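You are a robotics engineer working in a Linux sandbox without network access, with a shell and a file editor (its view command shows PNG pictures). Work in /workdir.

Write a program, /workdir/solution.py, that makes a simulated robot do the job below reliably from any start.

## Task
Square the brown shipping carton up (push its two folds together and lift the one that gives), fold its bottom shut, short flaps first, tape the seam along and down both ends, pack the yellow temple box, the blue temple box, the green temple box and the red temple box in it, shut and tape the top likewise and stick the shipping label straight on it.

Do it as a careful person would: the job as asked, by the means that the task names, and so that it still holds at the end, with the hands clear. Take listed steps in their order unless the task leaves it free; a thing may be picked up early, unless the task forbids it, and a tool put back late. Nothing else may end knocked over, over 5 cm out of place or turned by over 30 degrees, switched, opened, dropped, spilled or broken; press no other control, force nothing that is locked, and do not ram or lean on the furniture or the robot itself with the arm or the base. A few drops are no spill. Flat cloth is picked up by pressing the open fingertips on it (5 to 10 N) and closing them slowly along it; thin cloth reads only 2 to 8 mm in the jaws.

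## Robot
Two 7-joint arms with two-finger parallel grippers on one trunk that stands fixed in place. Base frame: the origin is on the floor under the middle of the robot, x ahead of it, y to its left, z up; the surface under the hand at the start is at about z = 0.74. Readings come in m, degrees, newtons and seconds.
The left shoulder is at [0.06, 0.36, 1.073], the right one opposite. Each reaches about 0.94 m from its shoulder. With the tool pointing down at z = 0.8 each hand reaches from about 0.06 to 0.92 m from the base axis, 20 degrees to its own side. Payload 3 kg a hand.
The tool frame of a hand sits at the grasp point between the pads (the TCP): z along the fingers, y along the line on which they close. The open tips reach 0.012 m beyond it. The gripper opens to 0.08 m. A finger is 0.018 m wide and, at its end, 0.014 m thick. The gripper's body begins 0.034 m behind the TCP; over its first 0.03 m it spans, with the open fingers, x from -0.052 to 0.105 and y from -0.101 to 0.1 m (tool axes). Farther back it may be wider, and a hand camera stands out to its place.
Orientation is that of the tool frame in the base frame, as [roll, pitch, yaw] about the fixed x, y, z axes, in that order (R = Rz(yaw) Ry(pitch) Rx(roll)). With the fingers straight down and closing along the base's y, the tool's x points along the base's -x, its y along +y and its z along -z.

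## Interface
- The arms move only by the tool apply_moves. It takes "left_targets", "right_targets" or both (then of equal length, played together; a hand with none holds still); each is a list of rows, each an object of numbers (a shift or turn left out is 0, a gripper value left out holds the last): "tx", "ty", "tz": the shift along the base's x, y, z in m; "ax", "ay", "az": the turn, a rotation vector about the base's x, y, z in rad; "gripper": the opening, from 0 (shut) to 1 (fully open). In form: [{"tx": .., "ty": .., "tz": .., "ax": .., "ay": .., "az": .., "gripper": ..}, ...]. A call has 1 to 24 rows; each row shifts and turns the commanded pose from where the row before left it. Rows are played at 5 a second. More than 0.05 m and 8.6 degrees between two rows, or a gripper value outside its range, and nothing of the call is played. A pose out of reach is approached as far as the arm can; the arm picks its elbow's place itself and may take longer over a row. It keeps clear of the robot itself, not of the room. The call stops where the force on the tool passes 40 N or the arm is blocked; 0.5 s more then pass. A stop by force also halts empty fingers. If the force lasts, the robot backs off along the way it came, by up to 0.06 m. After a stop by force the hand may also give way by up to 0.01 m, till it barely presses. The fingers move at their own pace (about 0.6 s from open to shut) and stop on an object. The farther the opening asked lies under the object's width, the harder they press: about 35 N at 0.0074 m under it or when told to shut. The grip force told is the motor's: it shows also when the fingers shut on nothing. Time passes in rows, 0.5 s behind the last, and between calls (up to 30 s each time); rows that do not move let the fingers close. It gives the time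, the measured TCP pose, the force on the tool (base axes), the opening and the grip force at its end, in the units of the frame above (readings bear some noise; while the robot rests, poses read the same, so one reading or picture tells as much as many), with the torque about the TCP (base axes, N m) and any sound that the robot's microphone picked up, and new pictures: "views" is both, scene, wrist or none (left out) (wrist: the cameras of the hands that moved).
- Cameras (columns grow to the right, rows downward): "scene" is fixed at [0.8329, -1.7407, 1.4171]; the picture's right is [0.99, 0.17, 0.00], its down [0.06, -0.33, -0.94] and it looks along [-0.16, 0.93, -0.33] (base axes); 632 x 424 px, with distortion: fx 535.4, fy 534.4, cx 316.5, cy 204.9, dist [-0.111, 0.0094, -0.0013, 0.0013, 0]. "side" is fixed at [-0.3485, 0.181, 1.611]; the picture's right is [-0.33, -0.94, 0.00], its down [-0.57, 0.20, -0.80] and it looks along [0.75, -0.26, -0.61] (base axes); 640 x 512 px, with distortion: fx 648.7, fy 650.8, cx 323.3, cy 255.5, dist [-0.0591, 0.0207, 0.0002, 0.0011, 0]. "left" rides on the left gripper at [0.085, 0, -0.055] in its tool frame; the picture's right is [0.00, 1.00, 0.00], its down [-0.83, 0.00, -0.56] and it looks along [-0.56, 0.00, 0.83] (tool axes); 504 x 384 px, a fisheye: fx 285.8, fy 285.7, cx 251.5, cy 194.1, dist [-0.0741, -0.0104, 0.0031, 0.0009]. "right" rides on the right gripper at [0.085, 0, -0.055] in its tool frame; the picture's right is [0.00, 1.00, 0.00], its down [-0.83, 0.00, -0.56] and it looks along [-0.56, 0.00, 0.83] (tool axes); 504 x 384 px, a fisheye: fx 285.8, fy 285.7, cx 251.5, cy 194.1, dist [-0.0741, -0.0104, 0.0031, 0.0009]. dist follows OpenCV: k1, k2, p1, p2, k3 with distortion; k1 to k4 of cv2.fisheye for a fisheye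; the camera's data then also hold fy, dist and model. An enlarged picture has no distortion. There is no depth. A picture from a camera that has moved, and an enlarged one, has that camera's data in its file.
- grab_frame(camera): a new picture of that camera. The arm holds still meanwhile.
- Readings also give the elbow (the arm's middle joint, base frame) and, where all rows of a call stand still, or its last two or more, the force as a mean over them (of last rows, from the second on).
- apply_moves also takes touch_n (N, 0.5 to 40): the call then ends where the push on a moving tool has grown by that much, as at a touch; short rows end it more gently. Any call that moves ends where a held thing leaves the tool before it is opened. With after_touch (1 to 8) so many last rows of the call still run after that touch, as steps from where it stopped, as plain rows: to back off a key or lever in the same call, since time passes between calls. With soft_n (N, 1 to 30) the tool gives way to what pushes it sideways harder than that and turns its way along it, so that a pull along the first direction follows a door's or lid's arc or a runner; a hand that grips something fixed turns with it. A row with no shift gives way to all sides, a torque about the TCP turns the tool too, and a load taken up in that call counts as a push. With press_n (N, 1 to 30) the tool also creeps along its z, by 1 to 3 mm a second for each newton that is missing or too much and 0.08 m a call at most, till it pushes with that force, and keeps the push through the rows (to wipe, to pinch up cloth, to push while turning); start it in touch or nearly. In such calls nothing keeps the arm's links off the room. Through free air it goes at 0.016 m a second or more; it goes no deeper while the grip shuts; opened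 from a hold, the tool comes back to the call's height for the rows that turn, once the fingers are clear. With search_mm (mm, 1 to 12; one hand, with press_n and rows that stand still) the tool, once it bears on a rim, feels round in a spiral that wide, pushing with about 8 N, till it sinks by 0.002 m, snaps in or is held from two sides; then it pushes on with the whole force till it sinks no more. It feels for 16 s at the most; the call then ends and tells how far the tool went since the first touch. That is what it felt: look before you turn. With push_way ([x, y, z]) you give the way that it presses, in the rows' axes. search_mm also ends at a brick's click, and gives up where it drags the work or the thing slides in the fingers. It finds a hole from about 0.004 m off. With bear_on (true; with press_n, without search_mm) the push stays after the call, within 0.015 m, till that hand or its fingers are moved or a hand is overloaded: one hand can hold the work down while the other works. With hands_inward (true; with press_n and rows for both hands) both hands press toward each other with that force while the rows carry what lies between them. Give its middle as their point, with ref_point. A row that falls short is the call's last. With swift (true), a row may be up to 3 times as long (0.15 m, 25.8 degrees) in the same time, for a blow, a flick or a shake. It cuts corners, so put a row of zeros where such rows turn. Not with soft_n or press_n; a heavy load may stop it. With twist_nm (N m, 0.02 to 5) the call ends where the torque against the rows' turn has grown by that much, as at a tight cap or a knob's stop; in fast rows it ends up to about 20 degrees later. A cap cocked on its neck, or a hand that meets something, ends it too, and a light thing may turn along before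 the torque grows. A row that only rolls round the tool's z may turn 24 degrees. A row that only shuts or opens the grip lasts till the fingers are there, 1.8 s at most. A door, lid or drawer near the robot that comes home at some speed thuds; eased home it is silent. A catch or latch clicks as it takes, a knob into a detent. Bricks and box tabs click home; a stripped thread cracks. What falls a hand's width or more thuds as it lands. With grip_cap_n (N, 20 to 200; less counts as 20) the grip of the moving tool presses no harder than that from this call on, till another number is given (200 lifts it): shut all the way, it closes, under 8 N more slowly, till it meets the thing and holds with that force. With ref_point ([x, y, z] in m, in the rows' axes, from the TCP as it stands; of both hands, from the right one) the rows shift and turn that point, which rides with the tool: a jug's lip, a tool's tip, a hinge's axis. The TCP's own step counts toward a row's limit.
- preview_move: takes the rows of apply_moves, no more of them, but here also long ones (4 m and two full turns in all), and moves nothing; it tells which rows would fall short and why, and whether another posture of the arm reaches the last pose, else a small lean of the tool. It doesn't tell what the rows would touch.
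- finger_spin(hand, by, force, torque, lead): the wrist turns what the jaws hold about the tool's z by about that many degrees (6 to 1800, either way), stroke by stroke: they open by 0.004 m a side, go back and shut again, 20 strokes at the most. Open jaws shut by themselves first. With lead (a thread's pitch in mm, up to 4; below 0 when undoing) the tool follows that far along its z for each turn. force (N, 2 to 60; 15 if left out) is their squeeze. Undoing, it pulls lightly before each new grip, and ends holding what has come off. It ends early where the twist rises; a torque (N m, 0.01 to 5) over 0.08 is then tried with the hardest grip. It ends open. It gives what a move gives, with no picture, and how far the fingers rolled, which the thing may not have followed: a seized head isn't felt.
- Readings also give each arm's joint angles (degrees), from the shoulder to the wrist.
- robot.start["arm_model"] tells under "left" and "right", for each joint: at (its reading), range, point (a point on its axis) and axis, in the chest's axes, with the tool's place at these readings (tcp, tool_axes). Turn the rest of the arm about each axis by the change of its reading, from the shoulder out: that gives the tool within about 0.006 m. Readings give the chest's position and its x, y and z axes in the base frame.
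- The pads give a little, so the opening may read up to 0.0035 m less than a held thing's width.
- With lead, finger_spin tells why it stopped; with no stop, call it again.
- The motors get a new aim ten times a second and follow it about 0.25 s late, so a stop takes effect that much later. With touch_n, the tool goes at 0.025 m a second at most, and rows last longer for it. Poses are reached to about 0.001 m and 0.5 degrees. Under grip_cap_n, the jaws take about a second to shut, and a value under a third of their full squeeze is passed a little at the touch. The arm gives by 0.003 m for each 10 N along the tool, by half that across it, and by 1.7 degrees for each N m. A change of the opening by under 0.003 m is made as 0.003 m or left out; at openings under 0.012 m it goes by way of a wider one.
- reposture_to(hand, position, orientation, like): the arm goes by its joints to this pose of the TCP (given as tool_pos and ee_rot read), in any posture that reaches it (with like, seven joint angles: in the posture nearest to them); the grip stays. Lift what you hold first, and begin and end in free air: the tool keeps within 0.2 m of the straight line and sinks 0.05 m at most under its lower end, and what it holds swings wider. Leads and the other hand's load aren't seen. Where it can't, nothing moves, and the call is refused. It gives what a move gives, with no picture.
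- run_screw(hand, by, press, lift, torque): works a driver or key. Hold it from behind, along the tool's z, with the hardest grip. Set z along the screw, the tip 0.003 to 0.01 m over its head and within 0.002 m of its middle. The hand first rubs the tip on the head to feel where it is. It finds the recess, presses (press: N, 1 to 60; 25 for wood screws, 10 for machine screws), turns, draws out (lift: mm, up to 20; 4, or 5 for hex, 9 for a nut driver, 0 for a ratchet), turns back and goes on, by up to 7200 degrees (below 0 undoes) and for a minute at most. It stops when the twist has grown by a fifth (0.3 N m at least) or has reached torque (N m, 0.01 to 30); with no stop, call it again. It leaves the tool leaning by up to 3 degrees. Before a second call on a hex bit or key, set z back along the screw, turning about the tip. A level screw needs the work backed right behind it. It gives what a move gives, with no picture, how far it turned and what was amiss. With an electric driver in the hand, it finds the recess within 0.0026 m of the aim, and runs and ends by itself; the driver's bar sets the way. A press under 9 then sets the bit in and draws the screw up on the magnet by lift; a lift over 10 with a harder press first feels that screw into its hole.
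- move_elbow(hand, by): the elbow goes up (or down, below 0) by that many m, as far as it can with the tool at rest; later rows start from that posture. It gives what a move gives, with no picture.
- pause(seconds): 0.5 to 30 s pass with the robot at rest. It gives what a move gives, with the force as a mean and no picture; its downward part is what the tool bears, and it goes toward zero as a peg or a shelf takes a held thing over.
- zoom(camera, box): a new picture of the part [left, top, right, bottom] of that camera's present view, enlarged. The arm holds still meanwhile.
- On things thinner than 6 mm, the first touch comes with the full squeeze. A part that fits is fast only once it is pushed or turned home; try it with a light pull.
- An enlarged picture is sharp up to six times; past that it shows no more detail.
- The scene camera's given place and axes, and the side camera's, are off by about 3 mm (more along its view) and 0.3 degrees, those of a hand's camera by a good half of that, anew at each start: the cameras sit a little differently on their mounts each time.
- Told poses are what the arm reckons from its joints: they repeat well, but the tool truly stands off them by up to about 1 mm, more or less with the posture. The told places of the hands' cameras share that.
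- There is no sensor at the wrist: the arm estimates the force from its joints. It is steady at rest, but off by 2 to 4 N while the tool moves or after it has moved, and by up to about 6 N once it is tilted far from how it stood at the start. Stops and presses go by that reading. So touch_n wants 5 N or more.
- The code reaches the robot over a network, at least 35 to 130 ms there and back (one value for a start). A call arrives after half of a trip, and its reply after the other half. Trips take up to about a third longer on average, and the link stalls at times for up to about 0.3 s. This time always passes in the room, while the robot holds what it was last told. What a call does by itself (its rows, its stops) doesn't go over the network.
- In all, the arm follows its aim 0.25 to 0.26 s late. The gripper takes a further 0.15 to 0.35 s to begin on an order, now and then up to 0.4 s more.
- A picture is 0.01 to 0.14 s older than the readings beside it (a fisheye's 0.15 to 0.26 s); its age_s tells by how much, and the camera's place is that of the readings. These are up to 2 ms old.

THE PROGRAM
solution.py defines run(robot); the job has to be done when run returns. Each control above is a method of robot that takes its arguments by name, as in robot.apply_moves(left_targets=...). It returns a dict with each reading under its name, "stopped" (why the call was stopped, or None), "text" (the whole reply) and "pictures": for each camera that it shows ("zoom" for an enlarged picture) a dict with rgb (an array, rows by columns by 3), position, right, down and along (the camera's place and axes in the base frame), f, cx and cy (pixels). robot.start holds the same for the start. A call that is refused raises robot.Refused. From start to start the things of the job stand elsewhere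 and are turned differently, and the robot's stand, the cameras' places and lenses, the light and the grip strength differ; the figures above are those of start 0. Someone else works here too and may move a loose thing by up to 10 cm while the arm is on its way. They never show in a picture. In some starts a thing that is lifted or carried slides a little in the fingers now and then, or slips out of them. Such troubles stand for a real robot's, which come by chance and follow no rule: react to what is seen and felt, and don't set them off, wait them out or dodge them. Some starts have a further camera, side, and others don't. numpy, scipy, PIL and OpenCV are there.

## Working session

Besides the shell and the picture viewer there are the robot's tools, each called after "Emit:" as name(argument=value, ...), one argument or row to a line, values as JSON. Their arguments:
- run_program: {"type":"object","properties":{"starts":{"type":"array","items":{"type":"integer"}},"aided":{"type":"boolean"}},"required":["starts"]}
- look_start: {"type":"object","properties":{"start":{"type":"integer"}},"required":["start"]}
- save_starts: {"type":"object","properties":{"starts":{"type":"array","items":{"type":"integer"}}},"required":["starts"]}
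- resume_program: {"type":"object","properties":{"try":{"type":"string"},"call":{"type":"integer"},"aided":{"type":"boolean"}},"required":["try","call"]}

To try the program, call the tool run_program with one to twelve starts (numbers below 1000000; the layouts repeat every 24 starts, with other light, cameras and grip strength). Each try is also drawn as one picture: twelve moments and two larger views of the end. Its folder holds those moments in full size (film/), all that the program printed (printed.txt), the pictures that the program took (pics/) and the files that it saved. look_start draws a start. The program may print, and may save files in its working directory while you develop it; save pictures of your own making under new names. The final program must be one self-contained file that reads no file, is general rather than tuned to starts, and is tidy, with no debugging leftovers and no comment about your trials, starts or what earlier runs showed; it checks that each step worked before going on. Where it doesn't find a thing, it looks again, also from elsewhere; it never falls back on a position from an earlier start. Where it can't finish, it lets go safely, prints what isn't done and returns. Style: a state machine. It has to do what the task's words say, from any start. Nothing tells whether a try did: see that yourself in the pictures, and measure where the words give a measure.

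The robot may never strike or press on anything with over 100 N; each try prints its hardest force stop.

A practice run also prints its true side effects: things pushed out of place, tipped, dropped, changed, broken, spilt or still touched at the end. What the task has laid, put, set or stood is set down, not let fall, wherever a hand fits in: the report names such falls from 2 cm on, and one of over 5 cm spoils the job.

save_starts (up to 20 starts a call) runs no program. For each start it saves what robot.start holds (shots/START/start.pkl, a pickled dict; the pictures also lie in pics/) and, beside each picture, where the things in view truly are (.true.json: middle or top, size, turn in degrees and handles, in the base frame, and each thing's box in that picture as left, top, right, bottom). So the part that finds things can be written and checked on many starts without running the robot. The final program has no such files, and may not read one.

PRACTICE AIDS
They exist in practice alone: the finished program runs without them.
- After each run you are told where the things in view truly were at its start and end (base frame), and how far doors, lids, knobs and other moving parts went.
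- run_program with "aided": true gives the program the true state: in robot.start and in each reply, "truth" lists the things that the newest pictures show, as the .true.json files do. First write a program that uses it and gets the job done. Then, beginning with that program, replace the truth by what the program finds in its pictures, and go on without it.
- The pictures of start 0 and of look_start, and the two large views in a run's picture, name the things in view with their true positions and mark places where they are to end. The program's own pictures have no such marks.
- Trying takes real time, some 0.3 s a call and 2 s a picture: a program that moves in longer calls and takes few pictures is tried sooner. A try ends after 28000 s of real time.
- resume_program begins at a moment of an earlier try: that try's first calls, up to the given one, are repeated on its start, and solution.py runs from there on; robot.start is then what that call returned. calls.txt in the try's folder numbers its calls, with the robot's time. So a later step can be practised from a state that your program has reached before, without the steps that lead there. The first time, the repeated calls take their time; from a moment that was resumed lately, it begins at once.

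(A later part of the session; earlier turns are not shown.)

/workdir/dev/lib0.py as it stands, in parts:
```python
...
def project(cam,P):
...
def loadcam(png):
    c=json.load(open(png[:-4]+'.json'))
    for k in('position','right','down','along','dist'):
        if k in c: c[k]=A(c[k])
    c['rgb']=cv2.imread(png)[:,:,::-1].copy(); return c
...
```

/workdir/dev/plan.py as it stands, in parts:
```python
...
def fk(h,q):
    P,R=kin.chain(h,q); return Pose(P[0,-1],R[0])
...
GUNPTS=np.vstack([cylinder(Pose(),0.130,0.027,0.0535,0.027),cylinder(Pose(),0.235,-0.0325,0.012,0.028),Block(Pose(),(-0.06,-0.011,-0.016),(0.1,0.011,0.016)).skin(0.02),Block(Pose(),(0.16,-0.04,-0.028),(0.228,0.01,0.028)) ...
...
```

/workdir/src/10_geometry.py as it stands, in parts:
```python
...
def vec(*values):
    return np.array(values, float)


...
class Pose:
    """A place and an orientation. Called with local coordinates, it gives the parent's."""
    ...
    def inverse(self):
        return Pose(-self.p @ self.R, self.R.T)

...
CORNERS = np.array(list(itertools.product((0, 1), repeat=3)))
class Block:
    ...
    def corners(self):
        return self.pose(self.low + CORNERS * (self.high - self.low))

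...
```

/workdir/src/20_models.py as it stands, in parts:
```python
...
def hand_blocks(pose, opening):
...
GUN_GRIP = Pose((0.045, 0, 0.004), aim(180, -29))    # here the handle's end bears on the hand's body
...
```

```bash
cd /workdir; cat src/50_job.py
```

```text
# ---------------------------------------------------------------- the job

PARKED = {"left": Pose((0.34, 0.24, 1.12), aim(-45)), "right": Pose((0.50, -0.50, 1.12), aim(20))}
NEAR, RIGHT, FAR, LEFT = range(4)


def ramp(x, start, end):
    return float(np.clip((x - start) / (end - start), 0, 1))


def require(condition, complaint):
    if not condition:
        raise Trouble(complaint)


class Job:
    """Each state is a method that does one step, checks it and names the next state."""

    def __init__(self, robot):
        self.arms = Arms(robot)
        self.table = self.flat = self.carton = self.label = self.gun = self.gun_home = None
        self.shear, self.boxes, self.packed, self.grip = 2, {}, {}, GUN_GRIP

    # ---- looking

    def obstacles(self, but=None):
        """The loose things on the table and the feeder."""
        return ([block for colour, block in self.boxes.items() if colour != but]
                + feeder_blocks(self.label) + gun_blocks(self.gun))

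    def survey(self):
        """Find the flat carton, the table's edge, the tape gun, the label and the boxes."""
        arms, boxes = self.arms, {}
        flat = table = gun = label = None
        for dx, dy in ((0, 0), (0.06, -0.06), (-0.06, -0.04), (0.0, 0.08)):
            arms.fly(right=Pose((0.62 + dx, -0.36 + dy, TABLE_Z + 0.45), aim(45, -5)),
                     left=Pose((0.39 + dx, 0.03 + dy / 2, TABLE_Z + 0.36), aim(-45)), rest=1)
            right, left = arms.shot("right"), arms.shot("left")
            flat = flat or find_flat_carton(right, right.pose.p)
            if flat is None:
                continue
            table = table or find_table(right, flat)
            gun = gun or find_gun(right, flat(0.42, 0, 0), 0.35)
            for shot in (left, right):
                label = label or find_label(shot, flat(-0.25, 0.2, 0), 0.3, FEEDER_TOP, flat.yaw + 90)
                for colour in PACKING_ORDER:
                    boxes[colour] = boxes.get(colour) or find_box(shot, colour, flat(-0.2, 0, 0), 0.38, postures=[BOX])
            if table and gun and label and all(boxes.values()):
                self.flat, self.table, self.label, self.boxes = flat, table, label, boxes
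                self.gun = self.gun_home = gun
                return "open_tube"
        raise Trouble("not all the things of the job can be seen")

    def take_viewpoints(self, middle):
        """Both hands look at a point: the right one from the front, the left one from the left."""
        yaw = self.table.yaw
        self.arms.fly(right=looking_at(middle, 0.42, aim(yaw + 80, 5)),
                      left=looking_at(middle, 0.46, aim(yaw, 25)), rest=1)
        return [self.arms.shot(hand) for hand in SHOULDER]

    def see_lying(self, shots, spread=0.012):
        sights = coloured_sights(shots, "brown", self.flat(0.08, 0, 0.03), 0.29)
        found, score = fit(sights, lambda q: corners_of(lying_carton(on_table(*q[:3]), abs(q[3]))),
                           (*self.flat.p[:2], self.flat.yaw, self.shear), (spread, spread, 3, 2 + self.shear / 3))
        require(score > 0.5, "the lying carton is not where it was")
        self.flat, self.shear = on_table(*found[:3]), abs(found[3]) if abs(found[3]) > 4.5 else 2

    def see_carton(self, shots=None, spread=0.012, shear=1.0, flaps=(3, 3, 3, 3)):
        """Measure the standing carton, starting from what is expected of it."""
        old = self.carton
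        shots = shots or self.take_viewpoints(old.pose(0, 0, old.crease - 0.02))

        def carton(q):
            return Carton(on_table(*q[:3]), old.upright, q[3], q[4:])

        sights = coloured_sights(shots, "brown", old.pose(0, 0, old.waist + 0.02), 0.25 + spread)
        for widen in (1, 3):
            found, score = fit(sights, lambda q: corners_of(carton(q).boards()),
                               (*old.pose.p[:2], old.pose.yaw, old.shear, *old.flaps),
                               (spread * widen, spread * widen, 3 * widen, shear, *flaps),
                               pull=vec(0, 0, 0, 40, 40, 40, 40, 40))
            if score > 0.5:
                self.carton = carton(found)
                return self.carton
        raise Trouble("the standing carton is not where it was")

    # ---- erecting the carton

    def squeeze_poses(self, y, shear, give=0.0):
        """Both hands at the folds of the lying carton while it is opened to a shear. Late in the
        stroke the left fold is lifted too, so that the rising wall clears the left hand."""
        late = ramp(shear, 35, 70)
        tilt = 9.5 * late
        left = self.flat.at(LONG * (0.5 - cos(tilt)) - 0.001, y, LONG * sin(tilt) + 0.005,
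                            aim(0, 28 * late), TOE - Z * 0.004)
        right = self.flat.at(LONG / 2 + SHORT * cos(shear - tilt) + BOARD * sin(shear) + give, y,
                             BOARD + SHORT * sin(shear - tilt),
                             aim(0, 16 - 14 * late, 6 - 6 * late), HEEL - Z * 0.0055)
        return left, right

    def open_tube(self):
        """Push the two folds together and lift the one that gives."""
        arms, skin, others = self.arms, hand_skin(0), self.obstacles()

        def room(y):
            poses = [pose.moved(self.flat.R[:, 0] * shift) for shear in (2, 50, 84)
                     for pose, shift in zip(self.squeeze_poses(y, shear), (-0.005, 0.008))]
            return min(min(clearance(pose(skin), others) for pose in poses), 0.012) - 0.05 * abs(y + 0.01)

        for _ in range(3):
            planned, y = self.flat, max(np.arange(-0.035, 0.036, 0.005), key=room)
            left, right = self.squeeze_poses(y, self.shear)
            along = self.flat.R[:, 0]
            arms.fly(left=left.moved(Z * 0.13), right=right.moved(Z * 0.13), jaws={"left": 0, "right": 0}, rest=1)
            self.see_lying([arms.shot(hand) for hand in SHOULDER])
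            if np.linalg.norm(self.flat.p - planned.p) < 0.01:
                break
        left, right = self.squeeze_poses(y, self.shear)
        arms.move(left=[left.moved(Z * z - along * 0.005) for z in (0.05, 0.012)],
                  right=[right.moved(Z * z + along * 0.007) for z in (0.05, 0.012)], step=0.02)
        arms.move(left=[left.moved(-along * 0.005), left], right=right.moved(along * 0.007), step=0.002)
        free = arms.force("right") - arms.force("left")
        for give in np.arange(-0.003, -0.02, -0.002):
            arms.move(right=right.moved(along * give), step=0.002)
            if (arms.force("right") - arms.force("left") - free) @ along > 18:
                break
        stroke = [self.squeeze_poses(y, s, give + 0.005 * ramp(s, 20, 50))
                  for s in (5, 10, 20, 35, 45, 55, 65, 75, 84, 70, 55, 45)]
        left, right = map(list, zip(*stroke))
        left.append(left[-1].moved(Z * 0.01 - along * 0.008))
        right += [self.squeeze_poses(y, s, give + more)[1] for s, more in ((35, 0.016), (28, 0.032))]
        arms.move(left=left[:9], right=right[:9], step=0.009, turn=3)
        arms.move(left=left[9:], right=right[9:], step=0.012, turn=4)
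        arms.fly(left=left[-1].moved(Z * 0.16 - along * 0.01), right=right[-1].moved(Z * 0.14 + along * 0.02))
        self.shear = 32
        self.see_lying(self.take_viewpoints(self.flat(0.075, 0, 0.04)))
        require(self.shear > 17, "the carton did not stay open")
        return "stand_up"

    def stand_up(self):
        """Pinch the upper bottom flap and swing the carton onto its top flaps."""
        arms, flat = self.arms, self.flat
        x, height = SHORT / 2 * cos(self.shear) + 0.015, 1.5 * BOARD + SHORT * sin(self.shear)
        half = WALL / 2 + FLAP
        length = 2 * half - 0.011
        middle_y = np.clip(flat.local(self.table(self.table.local(flat(x, 0, 0))[0], 0.15, 0))[1], -0.09, 0.06)

        def holding(y, z, pitch):
            return flat.at(x, y, z, aim(0, 0, 90 - pitch))

        pitch = next(p for p in range(28, 50, 2) if height + 0.035 * sin(p) - 0.101 * cos(p) > 0.008 or p == 48)
        pinch = holding(half - length, height, pitch)
        back = -flat.R[:, 1]
        arms.fly(right=flat.at(x, -0.2, 0.26, aim(0, 0, 20)), jaws={"right": 0.036})
        arms.reposture("right", pinch.moved(back * 0.06 + Z * 0.07), (-50, 25, 35, 134, 95, 36, -60))
        arms.move(right=[pinch.moved(back * 0.045 + Z * 0.012), pinch], step=0.015)
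        arms.move(right=pinch.moved(Z * 0.01), jaws={"right": 0}, step=0.002, rest=3)
        foot = middle_y - SHORT / 2 * sin(self.shear)
        swing = [holding(half + (foot - half) * t / 90 - length * cos(t) + height * sin(t),
                         length * sin(t) + height * cos(t) + 0.012, max(pitch, t)) for t in range(15, 91, 15)]
        arms.move(right=swing[0], step=0.015, turn=5)
        require(arms.holds_board("right"), "the flap is not in the jaws")
        arms.move(right=swing[1:], step=0.025, turn=5)
        arms.move(right=swing[-1].moved(-Z * 0.010), step=0.004)
        arms.grip(right=0.036)
        arms.fly(right=swing[-1].moved(Z * 0.07))
        self.carton = Carton(flat.at(x - 0.015, middle_y, 0), False, self.shear + 7)
        self.see_carton(shear=6)
        return "square"

    def work_poses(self):
        """Places for folding and taping, the best for both hands' reach first."""
        start = self.table.local(SHOULDER["left"])[0] + 0.81
        return [self.table.at(start + shift, 0.133, 0, rot(Z, -15)) for shift in np.arange(0, 0.12, 0.01)]

    def work_pose(self):
        outline = Block(Pose(), (-LONG / 2, -SHORT / 2, 0), (LONG / 2, SHORT / 2, 0.03)).skin()
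        poses = self.work_poses()
        return next((pose for pose in poses if clearance(pose(outline), self.obstacles()) > 0.018), poses[-1])

    def square(self):
        """Take both short flaps and bend the carton past square, so that it springs back to it."""
        arms, carton, goal = self.arms, self.carton, self.work_pose()
        rim = carton.crease - INSET + FLAP

        def holding(pose, shear, z, offset):
            across = vec(cos(shear), sin(shear), 0)
            half = vec(LONG / 2 + BOARD / 2 * sin(shear), -BOARD / 2 * cos(shear), 0) - 0.01 * across
            middle = Z * (rim - 0.005 + z) - offset * across
            return pose.at(*(middle - half), aim(shear - 180, -19)), pose.at(*(middle + half), aim(shear, 10))

        offset = next(e for e in np.arange(0, 0.06, 0.01)
                      if slack("left", holding(carton.pose, carton.shear, 0.045, e)[0]) > 0.012 or e > 0.045)
        aloft = self.work_poses()[0].at(-offset, 0.01, 0)

        def holding_between(a, b, share, shear, z=0.045):
            pose = on_table(*(a.p + share * (b.p - a.p))[:2], a.yaw + share * wrap(b.yaw - a.yaw))
            return holding(pose, shear, z, offset)

        left, right = holding(carton.pose, carton.shear, 0, offset)
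        over = left.moved(Z * 0.05 - left.R[:, 2] * 0.03)
        arms.fly(left=[Pose(over.p + Z * 0.05 - self.table.R[:, 0] * 0.15, aim(self.table.yaw - 80)), over],
                 right=[right.moved(Z * 0.12 + self.table.R[:, 0] * 0.03), right.moved(Z * 0.06)],
                 jaws={"left": 0.034, "right": 0.034})
        arms.move(left=[left.moved(Z * 0.03), left], right=[right.moved(Z * 0.03), right], step=0.015)
        arms.grip(left=0, right=0)
        require(all(map(arms.holds_board, SHOULDER)), "a short flap is not in the jaws")
        path = [holding_between(carton.pose, aloft, ramp(s, carton.shear, 90), s)
                for s in np.linspace(carton.shear, 137, 12)]
        path += [holding_between(aloft, goal, ramp(s, 115, 88), s) for s in (125, 110, 98, 88)]
        path += [holding(goal, 88, z, offset) for z in (0.008, 0)]
        left, right = map(list, zip(*path))
        arms.move(left=left, right=right, step=0.015, turn=5)
        arms.grip(left=0.034, right=0.034)
        arms.fly(left=left[-1].moved(Z * 0.06), right=right[-1].moved(Z * 0.06))
        arms.fly(left=Pose(left[-1].p + Z * 0.12 - self.table.R[:, 0] * 0.12, aim(self.table.yaw - 60)),
                 right=right[-1].moved(Z * 0.18))
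        self.carton = Carton(goal, False, 88)
        require(self.see_carton(shear=4).shear > 80, "the carton is not square")
        return "fold_short_flaps"

    # ---- folding

    def fold_short_flaps(self):
        """Lead each short flap in by its rim, so far that it stays nearly shut."""
        arms = self.arms
        for side, flap in ((1, RIGHT), (-1, LEFT)):
            carton = self.carton
            if carton.flaps[flap] > 62:
                continue

            def pressing(angle):
                reach, out = (FLAP - 0.002, 0.008) if angle <= 90 else (0.059, -FINGER)
                return carton.pose.at(side * (LONG / 2 + 0.0015 - reach * sin(angle) + out), 0.029,
                                      carton.crease - INSET + reach * cos(angle) + 0.002 * sin(angle), aim(90), TIP)

            first = carton.flaps[flap]
            arms.fly(left=PARKED["left"], right=pressing(first).moved(Z * (0.12 - FLAP * cos(first))),
                     jaws={"right": 0}, rest=1)
            arms.move(right=[pressing(first).moved(Z * 0.008), pressing(first)], step=0.006)
            arms.move(right=[pressing(a) for a in (8, 16, 24, 35, 45, 55, 65, 78, 90, 100, 110, 120, 130, 138)
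                             if a > first], step=0.009)
            arms.move(right=[pressing(a) for a in (120, 100, 90)], step=0.02)
            arms.fly(right=[pressing(90).moved(Z * 0.05), pressing(90).moved(Z * 0.14)])
            carton.flaps[flap] = 72
            self.see_carton(flaps=[10 if i == flap else 3 for i in range(4)])
            require(self.carton.flaps[flap] > 62, "a short flap did not stay down")
        return "fold_long_flaps"

    def fold_long_flaps(self):
        """Hold the short flaps down, fold the long ones over them and keep the seam shut."""
        arms, carton = self.arms, self.carton
        at, crease, hinge = carton.pose.at, carton.crease, SHORT / 2 + BOARD / 2

        def pushing_far(angle):
            return at(-0.102, hinge - 0.058 * sin(angle) + 0.002 * cos(angle) + FINGER,
                      crease + 0.058 * cos(angle) + 0.002 * sin(angle), aim(0, 55), HEEL)

        def pressing_near(angle):
            return at(0.01, (FLAP - 0.002) * sin(angle) - hinge - 0.004,
                      crease + (FLAP - 0.002) * cos(angle) + 0.002 * sin(angle), aim(90), TIP)

        hold = at(0, -0.04, crease - 0.006, aim(90), TIP)
        arms.fly(right=hold.moved(Z * 0.125), left=at(-0.26, 0.06, crease + 0.15, aim(0, 45)),
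                 jaws={"right": STROKE, "left": 0}, rest=1)
        arms.move(right=hold.moved(Z * 0.04), step=0.02)
        arms.move(right=hold, step=0.008)
        arms.move(left=[at(-0.17, 0.108, crease + 0.08, aim(0, 55), HEEL), pushing_far(-6)], step=0.025)
        arms.move(left=[pushing_far(a) for a in (0, 10, 20, 30, 45, 60, 75, 90)]
                  + [at(-0.102, 0.0425, crease - 0.0025, aim(0, 55), HEEL)], step=0.008)
        require(arms.force("left")[2] < 20, "the far flap does not go down")
        arms.fly(right=hold.moved(Z * 0.125), step=0.03)
        arms.move(right=[pressing_near(0).moved(Z * 0.035), pressing_near(0).moved(Z * 0.008)],
                  jaws={"right": 0}, step=0.015, rest=2)
        arms.move(right=[pressing_near(a) for a in (0, 8, 16, 24, 35, 45, 55, 65, 78, 90)]
                  + [at(0.01, 0, crease - 0.001, aim(90), TIP)], step=0.007)
        arms.move(left=[at(-0.102, 0.04, crease + 0.028, aim(0, 55), HEEL), self.holding_seam(0.03)],
                  jaws={"left": 0.048}, step=0.015, rest=2)
        arms.move(left=self.holding_seam(-0.008), step=0.007)
        arms.fly(right=[at(0.02, 0, crease + 0.06, aim(90)), looking_at(carton.pose(0.04, 0, crease), 0.3, aim(carton.pose.yaw + 90, 20))], rest=1)
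        carton.flaps[:] = 90
        self.see_carton([arms.shot("right")], spread=0.006, flaps=(1, 0, 1, 0))
        return "take_gun"

    def holding_seam(self, height):
        """The left hand's open fingers on both long flaps, at their left end."""
        return self.carton.pose.at(-0.1, 0, self.carton.crease + height, aim(0, 50), HEEL)
```

```bash
cd /workdir; cat runs/048_start3/printed.txt | tail -50; python3 dev/mos.py /tmp/m.jpg 2 1500 runs/048_start3/pics/154_zoom.png runs/048_start3/pics/156_zoom.png runs/048_start3/pics/158_scene.png runs/048_start3/pics/155_side.png; cat dev/mos.py
```

```text
60 fold_long_flaps t=121 real=0
  73 see d[-1 2] y-58.9 sh88 fl[90 90 90 90] s0.66 err[2 -1] 0.9 Kb90 Kt4 Fb90 Ft-2 Lb90 Lw88 Rb90 
73 take_gun t=150 real=31
  75 gun y54 moved[3 2 0] slack-65 s0.51 
  81 gun y25 moved[-21 24 0] slack16 s0.55 
  87 inhand d[2 -0 2] piv-0.5 s0.55 w22.0 grip22 err h[-1 0 2] c[-1 -1 1]
87 bring_gun t=179 real=66
93 tape_seam t=194 real=90
  95 inhand d[2 0 3] piv-0.3 s0.56 w22.0 grip22 err h[0 -0 4] c[0 -1 3]
  98 [128 134]2 M[-0 -74 -30]  cart[-1 -1] -0.1  l[-100 -1 203] F[-4 -0 16] w48 e9 r[156 -8 323] F[4 1 -5] w22 e3
  100 [128 159]2 M[-33 -70 -31]  cart[-1 -1] -0.1  l[-100 -1 203] F[-4 -0 16] w48 e9 r[155 -8 348] F[5 0 -5] w22 e2
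  102 [128 185]2 M[-31 -57 -39]  cart[-1 -1] -0.1  l[-100 -1 203] F[-4 -0 16] w48 e9 r[155 -7 374] F[5 0 -5] w22 e2
  104 [124 195]5 M[-13 -55 -35] rip cart[-1 -1] -0.1  l[-100 -1 203] F[-4 -0 16] w48 e9 r[141 -7 385] F[3 1 -4] w22 e1
  106 [106 197]10 M[-36 -12 -8]  cart[-1 -1] -0.1  l[-100 -1 203] F[-3 0 16] w48 e9 r[105 -8 391] F[2 2 6] w22 e4
  107 inhand d[2 0 4] piv1.0 s0.53 w21.8 grip22 err h[1 -0 5] c[0 -1 3]
  109 [60 197]18 M[-35 -38 -8] rip, rip cart[-1 -1] -0.1  l[-100 -1 203] F[-3 0 16] w48 e9 r[32 -8 389] F[2 4 4] w22 e4
109 tape_on t=214 real=128
  112 off Kb90 Kt3 Fb90 Lb90 Lw88 Rb90  l[-92 88 281] F[0 -1 -1] w0 e3 r[32 -8 389] F[0 1 4] w22 e4
  115 0.003 Kb90 Kt2 Fb90 Lb90 Lw88 Rb90  l[-54 77 207] F[-2 -2 5] w0 e5
  116 -0.002 Kb90 Kt3 Fb90 Lb90 Lw88 Rb90  l[-55 78 206] F[-3 -2 13] w0 e9
  118 [0 197]25 M[-15 -50 -23] rip, rip, rip cart[-1 -1] -0.1  l[-54 78 206] F[-3 -1 13] w0 e8 r[-51 -8 384] F[1 -0 2] w22 e4
  120 [-20 197]28 M[-15 -69 -15] rip cart[-1 -1] -0.1  l[-54 78 206] F[-3 -1 13] w0 e8 r[-80 -7 380] F[2 0 4] w22 e3
  122 [-40 197]31 M[-21 -58 -25] rip cart[-1 -1] -0.1  l[-54 78 206] F[-2 -1 13] w0 e8 r[-109 -7 377] F[2 1 5] w22 e2
  128 [-60 197]35 M[21 -15 -11] rip cart[-1 3] -0.1  l[-54 82 206] F[2 -1 13] w0 e9 r[-137 -10 373] F[11 -10 5] w22 e6
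129 TROUBLE stopped in row 6 (right hand): the force on the tool passed its limit at 40 N (the readings are from after the stop); the commanded pose is now the measured one ['tape_on:1054', 'roll:1041', 'move:587']
  129  Kb90 Kt3 Fb90 Lb90 Lw88 Rb90  l[-54 85 206] F[-0 -0 1] w0 e11 r[-154 -11 370] F[1 2 -2] w22 e0
import sys, cv2, numpy as np
def mos(files, out, cols=3, w=632):
    ims=[]
    for f in files:
        im=cv2.imread(f)
        if im is None: im=np.zeros((100,100,3),np.uint8)
        s=w/im.shape[1]
        im=cv2.resize(im,None,fx=s,fy=s,interpolation=cv2.INTER_AREA if s<1 else cv2.INTER_CUBIC)
        cv2.putText(im,'/'.join(f.split('/')[-3:]),(3,14),0,0.45,(0,255,255),1)
        ims.append(im)
    h=max(i.shape[0] for i in ims)
    rows=(len(ims)+cols-1)//cols
    M=np.zeros((rows*h,cols*w+2,3),np.uint8)
    for k,i in enumerate(ims):
        M[(k//cols)*h:(k//cols)*h+i.shape[0],(k%cols)*w:(k%cols)*w+i.shape[1]]=i
    cv2.imwrite(out,M)
if __name__=='__main__':
    mos(sys.argv[4:],sys.argv[1],int(sys.argv[2]),int(sys.argv[3]))
```

```bash
cd /workdir; python3 dev/mos.py /tmp/m.jpg 2 700 runs/048_start3/pics/154_zoom.png runs/048_start3/pics/156_zoom.png runs/048_start3/pics/158_scene.png runs/048_start3/pics/155_side.png
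```

```text
(no output)
```

View /tmp/m.jpg

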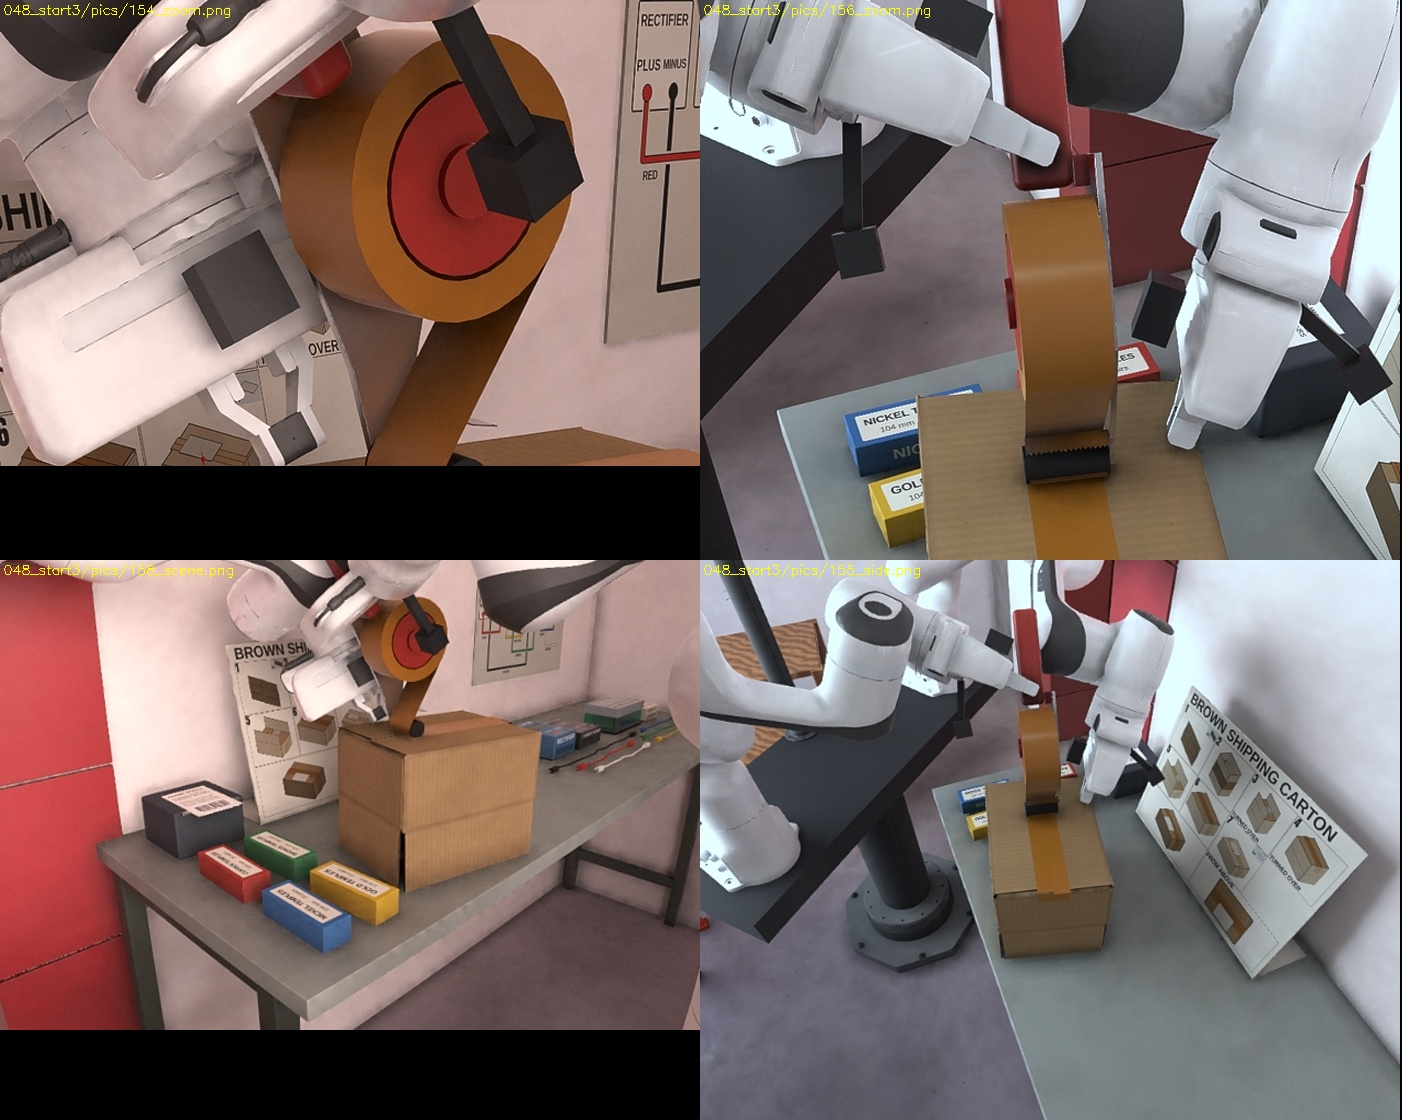

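```bash
cd /workdir; cat dev/plan.py; cat dev/g7.py; cat dev/g3.py | head -40
```

```text
exec(open('/workdir/dev/vt.py').read())
import kin
fq=kin.fq
def M(h,p):
    Q=kin.iks(h,p.p,p.R); Q=Q[np.abs(Q[:,0])<110]
    return (kin.margin(Q).max(),Q[kin.margin(Q).argmax()]) if len(Q) else (-99,None)
def W(ps): return [(p.p,p.R) for p in ps]
def show_path(h,ps,q0=None,n=8):
    m,P=kin.best_path(h,W(ps),q0=q0)
    print(' best',round(m), P if isinstance(P,str) else ' '.join(fq(q) for q in P[np.linspace(0,len(P)-1,n).astype(int)])); return P
def trk(h,ps,q0,n=8):
    m,P=kin.track(h,W(ps),q0); print(' track',round(m),len(P),' '.join(fq(q) for q in P[np.linspace(0,len(P)-1,n).astype(int)]) if len(P) else ''); return P
def links(h,q):
    P=kin.chain(h,q)[0][0]; f=P[5]+(P[6]-P[5])*0.45; P=np.vstack([P[:6],f])
    return np.vstack([np.linspace(a,b,8) for a,b in zip(P[:-1],P[1:])])
def gap(ql,qr):
    from scipy.spatial.distance import cdist
    return cdist(links('left',ql),links('right',qr)).min()-0.13
def swivel(h,Q):
    P=kin.chain(h,Q)[0]; S=P[:,0]; d=P[:,4]-S; d/=np.linalg.norm(d,axis=1)[:,None]; up=Z-d*d[:,2:]; up/=np.linalg.norm(up,axis=1)[:,None]
    e=P[:,2]-S; return np.degrees(np.arctan2((e*np.cross(d,up)).sum(1),(e*up).sum(1)))
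def manifold(h,p,title):
    im=np.full((230,220,3),255,np.uint8); Q=kin.iks(h,p.p,p.R,n=1500); Q=Q[Q[:,1]>0]
    for x in(-50,0,50): cv2.line(im,(110+x,0),(110+x,230),(200,200,200))
    for y in(-90,0,90): cv2.line(im,(0,int(120-y*.6)),(220,int(120-y*.6)),(200,200,200))
    if len(Q):
        for s,q in zip(swivel(h,Q),Q):
            k=min(abs(q[5])/25,1); cv2.circle(im,(int(110+s),int(120-q[4]*.6)),2,(0,int(200*(1-k)),255) if q[5]>0 else (255,int(200*(1-k)),0),-1)
    cv2.putText(im,title,(2,12),0,0.4,(0,0,0)); cv2.rectangle(im,(0,0),(219,229),(0,0,0)); return im
def fk(h,q):
    P,R=kin.chain(h,q); return Pose(P[0,-1],R[0])
def near(h,p,like):
    Q=kin.iks(h,p.p,p.R); return Q[((Q-like)**2).sum(1).argmin()]
from scipy.spatial import cKDTree
_HS={}
def hand_pts(o):
    if o not in _HS: _HS[o]=np.vstack([b.skin(0.02) for i,b in enumerate(hand_blocks(Pose(),o))])
    return _HS[o]
def arm_pts(h,q):
    P=kin.chain(h,q)[0][0]; f=P[5]+(P[6]-P[5])*0.2; P=np.vstack([P[:6],f])
    return np.vstack([np.linspace(a,b,8) for a,b in zip(P[:-1],P[1:])])
GUNPTS=np.vstack([cylinder(Pose(),0.130,0.027,0.0535,0.027),cylinder(Pose(),0.235,-0.0325,0.012,0.028),Block(Pose(),(-0.06,-0.011,-0.016),(0.1,0.011,0.016)).skin(0.02),Block(Pose(),(0.16,-0.04,-0.028),(0.228,0.01,0.028)).skin(0.02)])
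class Body:
    "an arm over several postures"
    def __init__(s,h,Q,o,extra=None):
        Q=np.atleast_2d(Q); s.a=np.vstack([arm_pts(h,q) for q in Q]); s.h=np.vstack([fk(h,q)(hand_pts(o)) for q in Q])
        s.ta,s.th=cKDTree(s.a),cKDTree(s.h); s.tg=cKDTree(np.vstack([fk(h,q)(extra) for q in Q])) if extra is not None else None
    def gap(s,b):
        return min(s.ta.query(b.a)[0].min()-0.12,s.ta.query(b.h)[0].min()-0.06,s.th.query(b.a)[0].min()-0.06,s.th.query(b.h)[0].min())
    def gungap(s,b): return min(s.tg.query(b.a)[0].min()-0.06,s.tg.query(b.h)[0].min())
    def room(s,edge):
        o=9
        for P,r in((s.a,0.06),(s.h,0)):
            t=T0.local(P); lim=np.where((t[:,0]>0.42)&(t[:,2]<0.36),edge+0.338+0.284*t[:,2],edge+0.49); o=min(o,(lim-t[:,1]).min()-r)
        return o
exec(open("/workdir/dev/g3.py").read().split("if __name__")[0])
import sys
from multiprocessing import Pool
def cem(f,x0,s,it=14,n=40):
    r=np.random.default_rng(0); m=np.array(x0,float); C=np.diag(np.array(s,float)**2); best=(f(m),m)
    for _ in range(it):
        S=r.multivariate_normal(m,C,n); v=np.array([f(x) for x in S]); E=S[np.argsort(-v)[:n//5]]
        C=0.5*C+0.5*(E-m).T@(E-m)/len(E); m=E.mean(0)
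        if v.max()>best[0]: best=(v.max(),E[0])
    return best
def right_path(K,H,g1):
    ps=[gun_at(K,*p) for p in((0.135,H-0.055,2),(0.135,H,2),(0.05,H+0.01,25),(0.0,H+0.01,25),(-0.11,H+0.01,min(g1,45)),(-0.11,H+0.01,g1),(-0.133,H,g1),(-0.133,H-0.058,g1))]
    q0=near('right',ps[0],vec(-84,62,82,119,-95,14,27))
    m,P=kin.track('right',W(ps),q0)
    if m<0: return m,None,None
    k=min(range(len(P)),key=lambda i:np.linalg.norm(fk('right',P[i]).p-ps[-3].p)); G=GRIP.inverse()(GUNPTS)
    return m,Body('right',P[12::3],0.022,G),Body('right',P[k::2],0.022,G)
def case(c):
    ky,g1,mode,u0=c; S=[]
    for edge,uc in((0.15,u0),(0.05,u0+0.025)):
      for H in(0.189,0.106):
        K=T0.at(uc,edge+0.138,0,rot(Z,ky)); m,RA,RE=right_path(K,H,min(g1,78) if H<0.15 else g1)
        if m<0: return f'{c} right fails\n'
        S.append((K,H,edge,m,RA if mode=='all' else RE))
    def f(x,txt=False):
        o=[]; t=''
        for K,H,edge,m,R in S:
            p=K.at(x[0],min(x[1],0.075),H,aim(x[2],x[3])@rot(Z,x[4]),TIP); sl=slack('left',p)
            Q=kin.iks('left',p.p,p.R,n=200); Q=Q[(np.abs(Q[:,0])<110)&(kin.margin(Q)>3)&(Q[:,1]>0)] if len(Q) else Q
            if not len(Q): return -0.2+min(sl,0)
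            sw=swivel('left',Q); q=Q[np.abs(sw-x[5]).argmin()]; B=Body('left',q,0.0)
            body=Block(K,(-0.124,-0.089,0),(0.124,0.089,H)).distance(B.h[p.local(B.h)[:,2]<-0.02])
            v=(R.gap(B)-0.03,R.gungap(B),B.room(edge),sl,body+0.005,(x[0]+0.075)); o.append(min(v)+0.05*np.minimum(v,0.03).mean()); t+=f'     e{edge} H{H} m{m:.0f} {np.round(np.array(v)*1000)} {fq(q)}\n'
        return t if txt else min(o)
    b=cem(f,(-0.05,0.07,-40,33,55,-35),(0.02,0.005,12,10,35,20))
    return f'{c} {b[0]*1000:.0f} {np.round(b[1],3)}\n'+f(b[1],True)
if __name__=='__main__':
    for o in Pool(2).map(case,[(ky,g,'all',u) for ky in(-25,-20,-15) for g in(70,) for u in(0.59,0.61)]): print(o,end='')
exec(open("/workdir/dev/plan.py").read())
def gun_at(K,u,z,g,v=0): return K.at(u,v,z,np.column_stack([vec(sin(g),0,-cos(g)),vec(cos(g),0,sin(g)),-Y]),ROLLER)@GRIP
GRIP=Pose((0.045,0,0.004),aim(180,-29))
def tape(K,H,g0,g1):
    return [gun_at(K,*p) for p in((0.16,H+0.08,g0+15),(0.15,H-0.058,g0),(0.13,H-0.058,g0),(0.13,H,g0),(0.115,H+0.01,-35),(0.06,H+0.01,0),(0.0,H+0.01,10),(-0.11,H+0.01,50),(-0.11,H+0.01,g1),(-0.133,H,g1),(-0.133,H-0.058,g1),(-0.18,H+0.08,60))]
if __name__=='__main__':
  for edge in(0.152,0.05):
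    for uc in(0.64,0.70):
        K=T0.at(uc,edge+0.138,0,rot(Z,-20)); print(edge,uc,[ (g,round(slack('right',gun_at(K,0.15,0.13,g))*1000),round(slack('right',gun_at(K,0.15,0.05,g))*1000)) for g in(-35,-45,-55,-65)])
        for H,g1 in((0.189,85),(0.106,78)):
            ps=tape(K,H,-45,g1); P=show_path('right',ps,n=6)
            if not isinstance(P,str): trk('right',ps,P[0],6)
```

```bash
cd /workdir; grep -n "^12[0-9] \|^116 " runs/048_start3/log.txt; cat dev/vt.py | head -30; cat runs/048_start3/pics/156_zoom.json; grep -n "def project" -A22 dev/lib0.py; tail -22 runs/048_start3/calls.txt | cut -c1-200
```

```text
56:116 apply_moves t=226.8 l[661 -131 946] F[-4 2 13] w0.0 q[-0 59 53 74 -18 53 -122]  
60:120 grab_frame t=None   
61:121 apply_moves t=235.7 r[561 -128 1116] F[2 -1 5] w22.0 q[-82 46 110 143 -128 41 64] rip 
62:122 grab_frame t=None   
63:123 grab_frame t=None   
64:124 zoom t=None   
65:125 grab_frame t=None   
66:126 zoom t=None   
67:127 apply_moves t=238.6 r[544 -105 1113] F[-3 -15 5] w22.0 q[-80 44 112 144 -129 45 66] rip 
68:128 grab_frame t=None   
69:129 apply_moves t=240.3 r[534 -92 1110] F[2 -0 -2] w22.0 q[-79 42 114 145 -129 48 68] rip stopped in row 6 (right hand): the force on the tool passed its limit at 40 N (the readings are from after the stop); the commanded pose is now the measured one
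import sys,glob,json,time,pickle,os
sys.path.insert(0,'/workdir/dev')
exec(''.join(open(f).read() for f in sorted(glob.glob('/workdir/src/[1-9]*.py'))))
from lib0 import loadcam
np.set_printoptions(precision=4,suppress=True,linewidth=200)
def truth(s):
    tr={}
    for g in glob.glob(f'/workdir/shots/{s}/pics/000_*.true.json'):
        d=json.load(open(g)); d=d['things'] if isinstance(d,dict) else d
        for t in d: tr[t['name']]=t
    return tr
def shot0(s,h):
    c=loadcam(f'/workdir/shots/{s}/pics/000_{h}.png'); return Shot(c,white_of(c))
T0=on_table(0,0,-45)
_fit=fit; LOG=[]
def fit(sights,model,*a,**k):
    r=_fit(sights,model,*a,**k); LOG.append((sights,model(r[0]),r)); return r
def draw(entry,size=400):
    sights,shapes,r=entry; out=[]
    for v,w in sights:
        im=np.dstack([w*100+128]*3).astype(np.uint8); im[~v.shown]=(90,60,60)
        cs,_=cv2.findContours(v.outline(shapes),cv2.RETR_LIST,cv2.CHAIN_APPROX_NONE); cv2.drawContours(im,cs,-1,(0,0,255),1)
        cv2.putText(im,f'{r[1]:.2f}',(5,25),0,0.8,(0,255,255),2); out.append(cv2.resize(im,(size,size),interpolation=cv2.INTER_AREA))
    return out
def show(entries,cols=4,size=400,out='/workdir/dev/m.png'):
    ims=[i for e in entries for i in draw(e,size)]; ims+=[ims[0]*0]*(-len(ims)%cols)
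    cv2.imwrite(out,np.vstack([np.hstack(ims[i:i+cols]) for i in range(0,len(ims),cols)]))
{"position": [0.8537, -0.7075, 1.5185], "right": [0.9167, 0.3995, 0.0], "down": [0.3, -0.6885, -0.6603], "along": [-0.2638, 0.6053, -0.751], "f": 1206.8, "cx": 364.1, "cy": 496.9, "age_s": 0.042}95:def project(cam,P):
96-    P=np.atleast_2d(A(P))-cam['position']
97-    c=np.column_stack([P@cam['right'],P@cam['down'],P@cam['along']])
98-    fy=cam.get('fy',cam['f']); m=cam.get('model')
99-    if m=='fisheye':
100-        r=np.hypot(c[:,0],c[:,1])+1e-12; th=np.arctan2(r,c[:,2]); k=cam['dist']
101-        d=th*(1+k[0]*th**2+k[1]*th**4+k[2]*th**6+k[3]*th**8)
102-        x,y=c[:,0]/r*d,c[:,1]/r*d
103-    else:
104-        x,y=c[:,0]/c[:,2],c[:,1]/c[:,2]
105-        if m=='radial':
106-            k=cam['dist']; r2=x*x+y*y; g=1+k[0]*r2+k[1]*r2**2+k[4]*r2**3
107-            x,y=x*g+2*k[2]*x*y+k[3]*(r2+2*x*x), y*g+k[2]*(r2+2*y*y)+2*k[3]*x*y
108-    return np.column_stack([cam['cx']+cam['f']*x,cam['cy']+fy*y])
109-def rays(cam,uv):
110-    uv=np.atleast_2d(A(uv)); fy=cam.get('fy',cam['f']); m=cam.get('model')
111-    x,y=(uv[:,0]-cam['cx'])/cam['f'],(uv[:,1]-cam['cy'])/fy
112-    if m=='fisheye':
113-        d=np.hypot(x,y)+1e-12; th=d.copy(); k=cam['dist']
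114-        for _ in range(12): th=d/(1+k[0]*th**2+k[1]*th**4+k[2]*th**6+k[3]*th**8)
115-        c=np.column_stack([x/d*np.sin(th),y/d*np.sin(th),np.cos(th)])
116-    else:
117-        if m=='radial':
108 214.5 s apply_moves
109 214.6 s grab_frame
110 215.8 s apply_moves
111 219.2 s apply_moves
112 219.3 s grab_frame
113 221.8 s reposture_to
114 223.8 s apply_moves
115 225.4 s apply_moves
116 226.8 s apply_moves
117 231.2 s apply_moves
118 231.3 s grab_frame
119 233.5 s apply_moves
120 233.6 s grab_frame
121 235.7 s apply_moves
122 235.8 s grab_frame
123 235.9 s grab_frame
124 236.0 s zoom
125 236.1 s grab_frame
126 236.2 s zoom
127 238.6 s apply_moves
128 238.7 s grab_frame
129 240.3 s apply_moves
```

```bash
cd /workdir; cat > dev/ov1.py <<'EOF'
exec(open('/workdir/dev/plan.py').read())
import lib0
ql=vec(-0,59,53,74,-18,53,-122); qr=vec(-82,46,110,143,-128,41,64)
L=fk('left',ql); R=fk('right',qr); print(L.p,R.p)
L=Pose((.661,-.131,.946),L.R); R=Pose((.561,-.128,1.116),R.R); G=R@GUN_GRIP.inverse()
out=[]
for n in('154','156'):
    cam=lib0.loadcam(f'runs/048_start3/pics/{n}_zoom.png'); im=cv2.imread(f'runs/048_start3/pics/{n}_zoom.png')
    def box(b,col):
        c=lib0.project(cam,b.corners()).astype(int)
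        for i in range(8):
            for j in range(i):
                if abs(CORNERS[i]-CORNERS[j]).sum()==1: cv2.line(im,tuple(map(int,c[i])),tuple(map(int,c[j])),col,1)
    for b in hand_blocks(L,0): box(b,(0,255,0))
    for b in hand_blocks(R,0.022): box(b,(255,255,0))
    for p in lib0.project(cam,G(GUNPTS)): cv2.circle(im,tuple(map(int,p)),2,(255,0,255),-1)
    out.append(cv2.resize(im,None,fx=900/im.shape[0],fy=900/im.shape[0]))
cv2.imwrite('/tmp/m.jpg',np.hstack(out)[:,200:])
EOF
python3 dev/ov1.py
```

```text
[ 0.662  -0.1347  0.949 ] [ 0.5616 -0.1328  1.1096]
```

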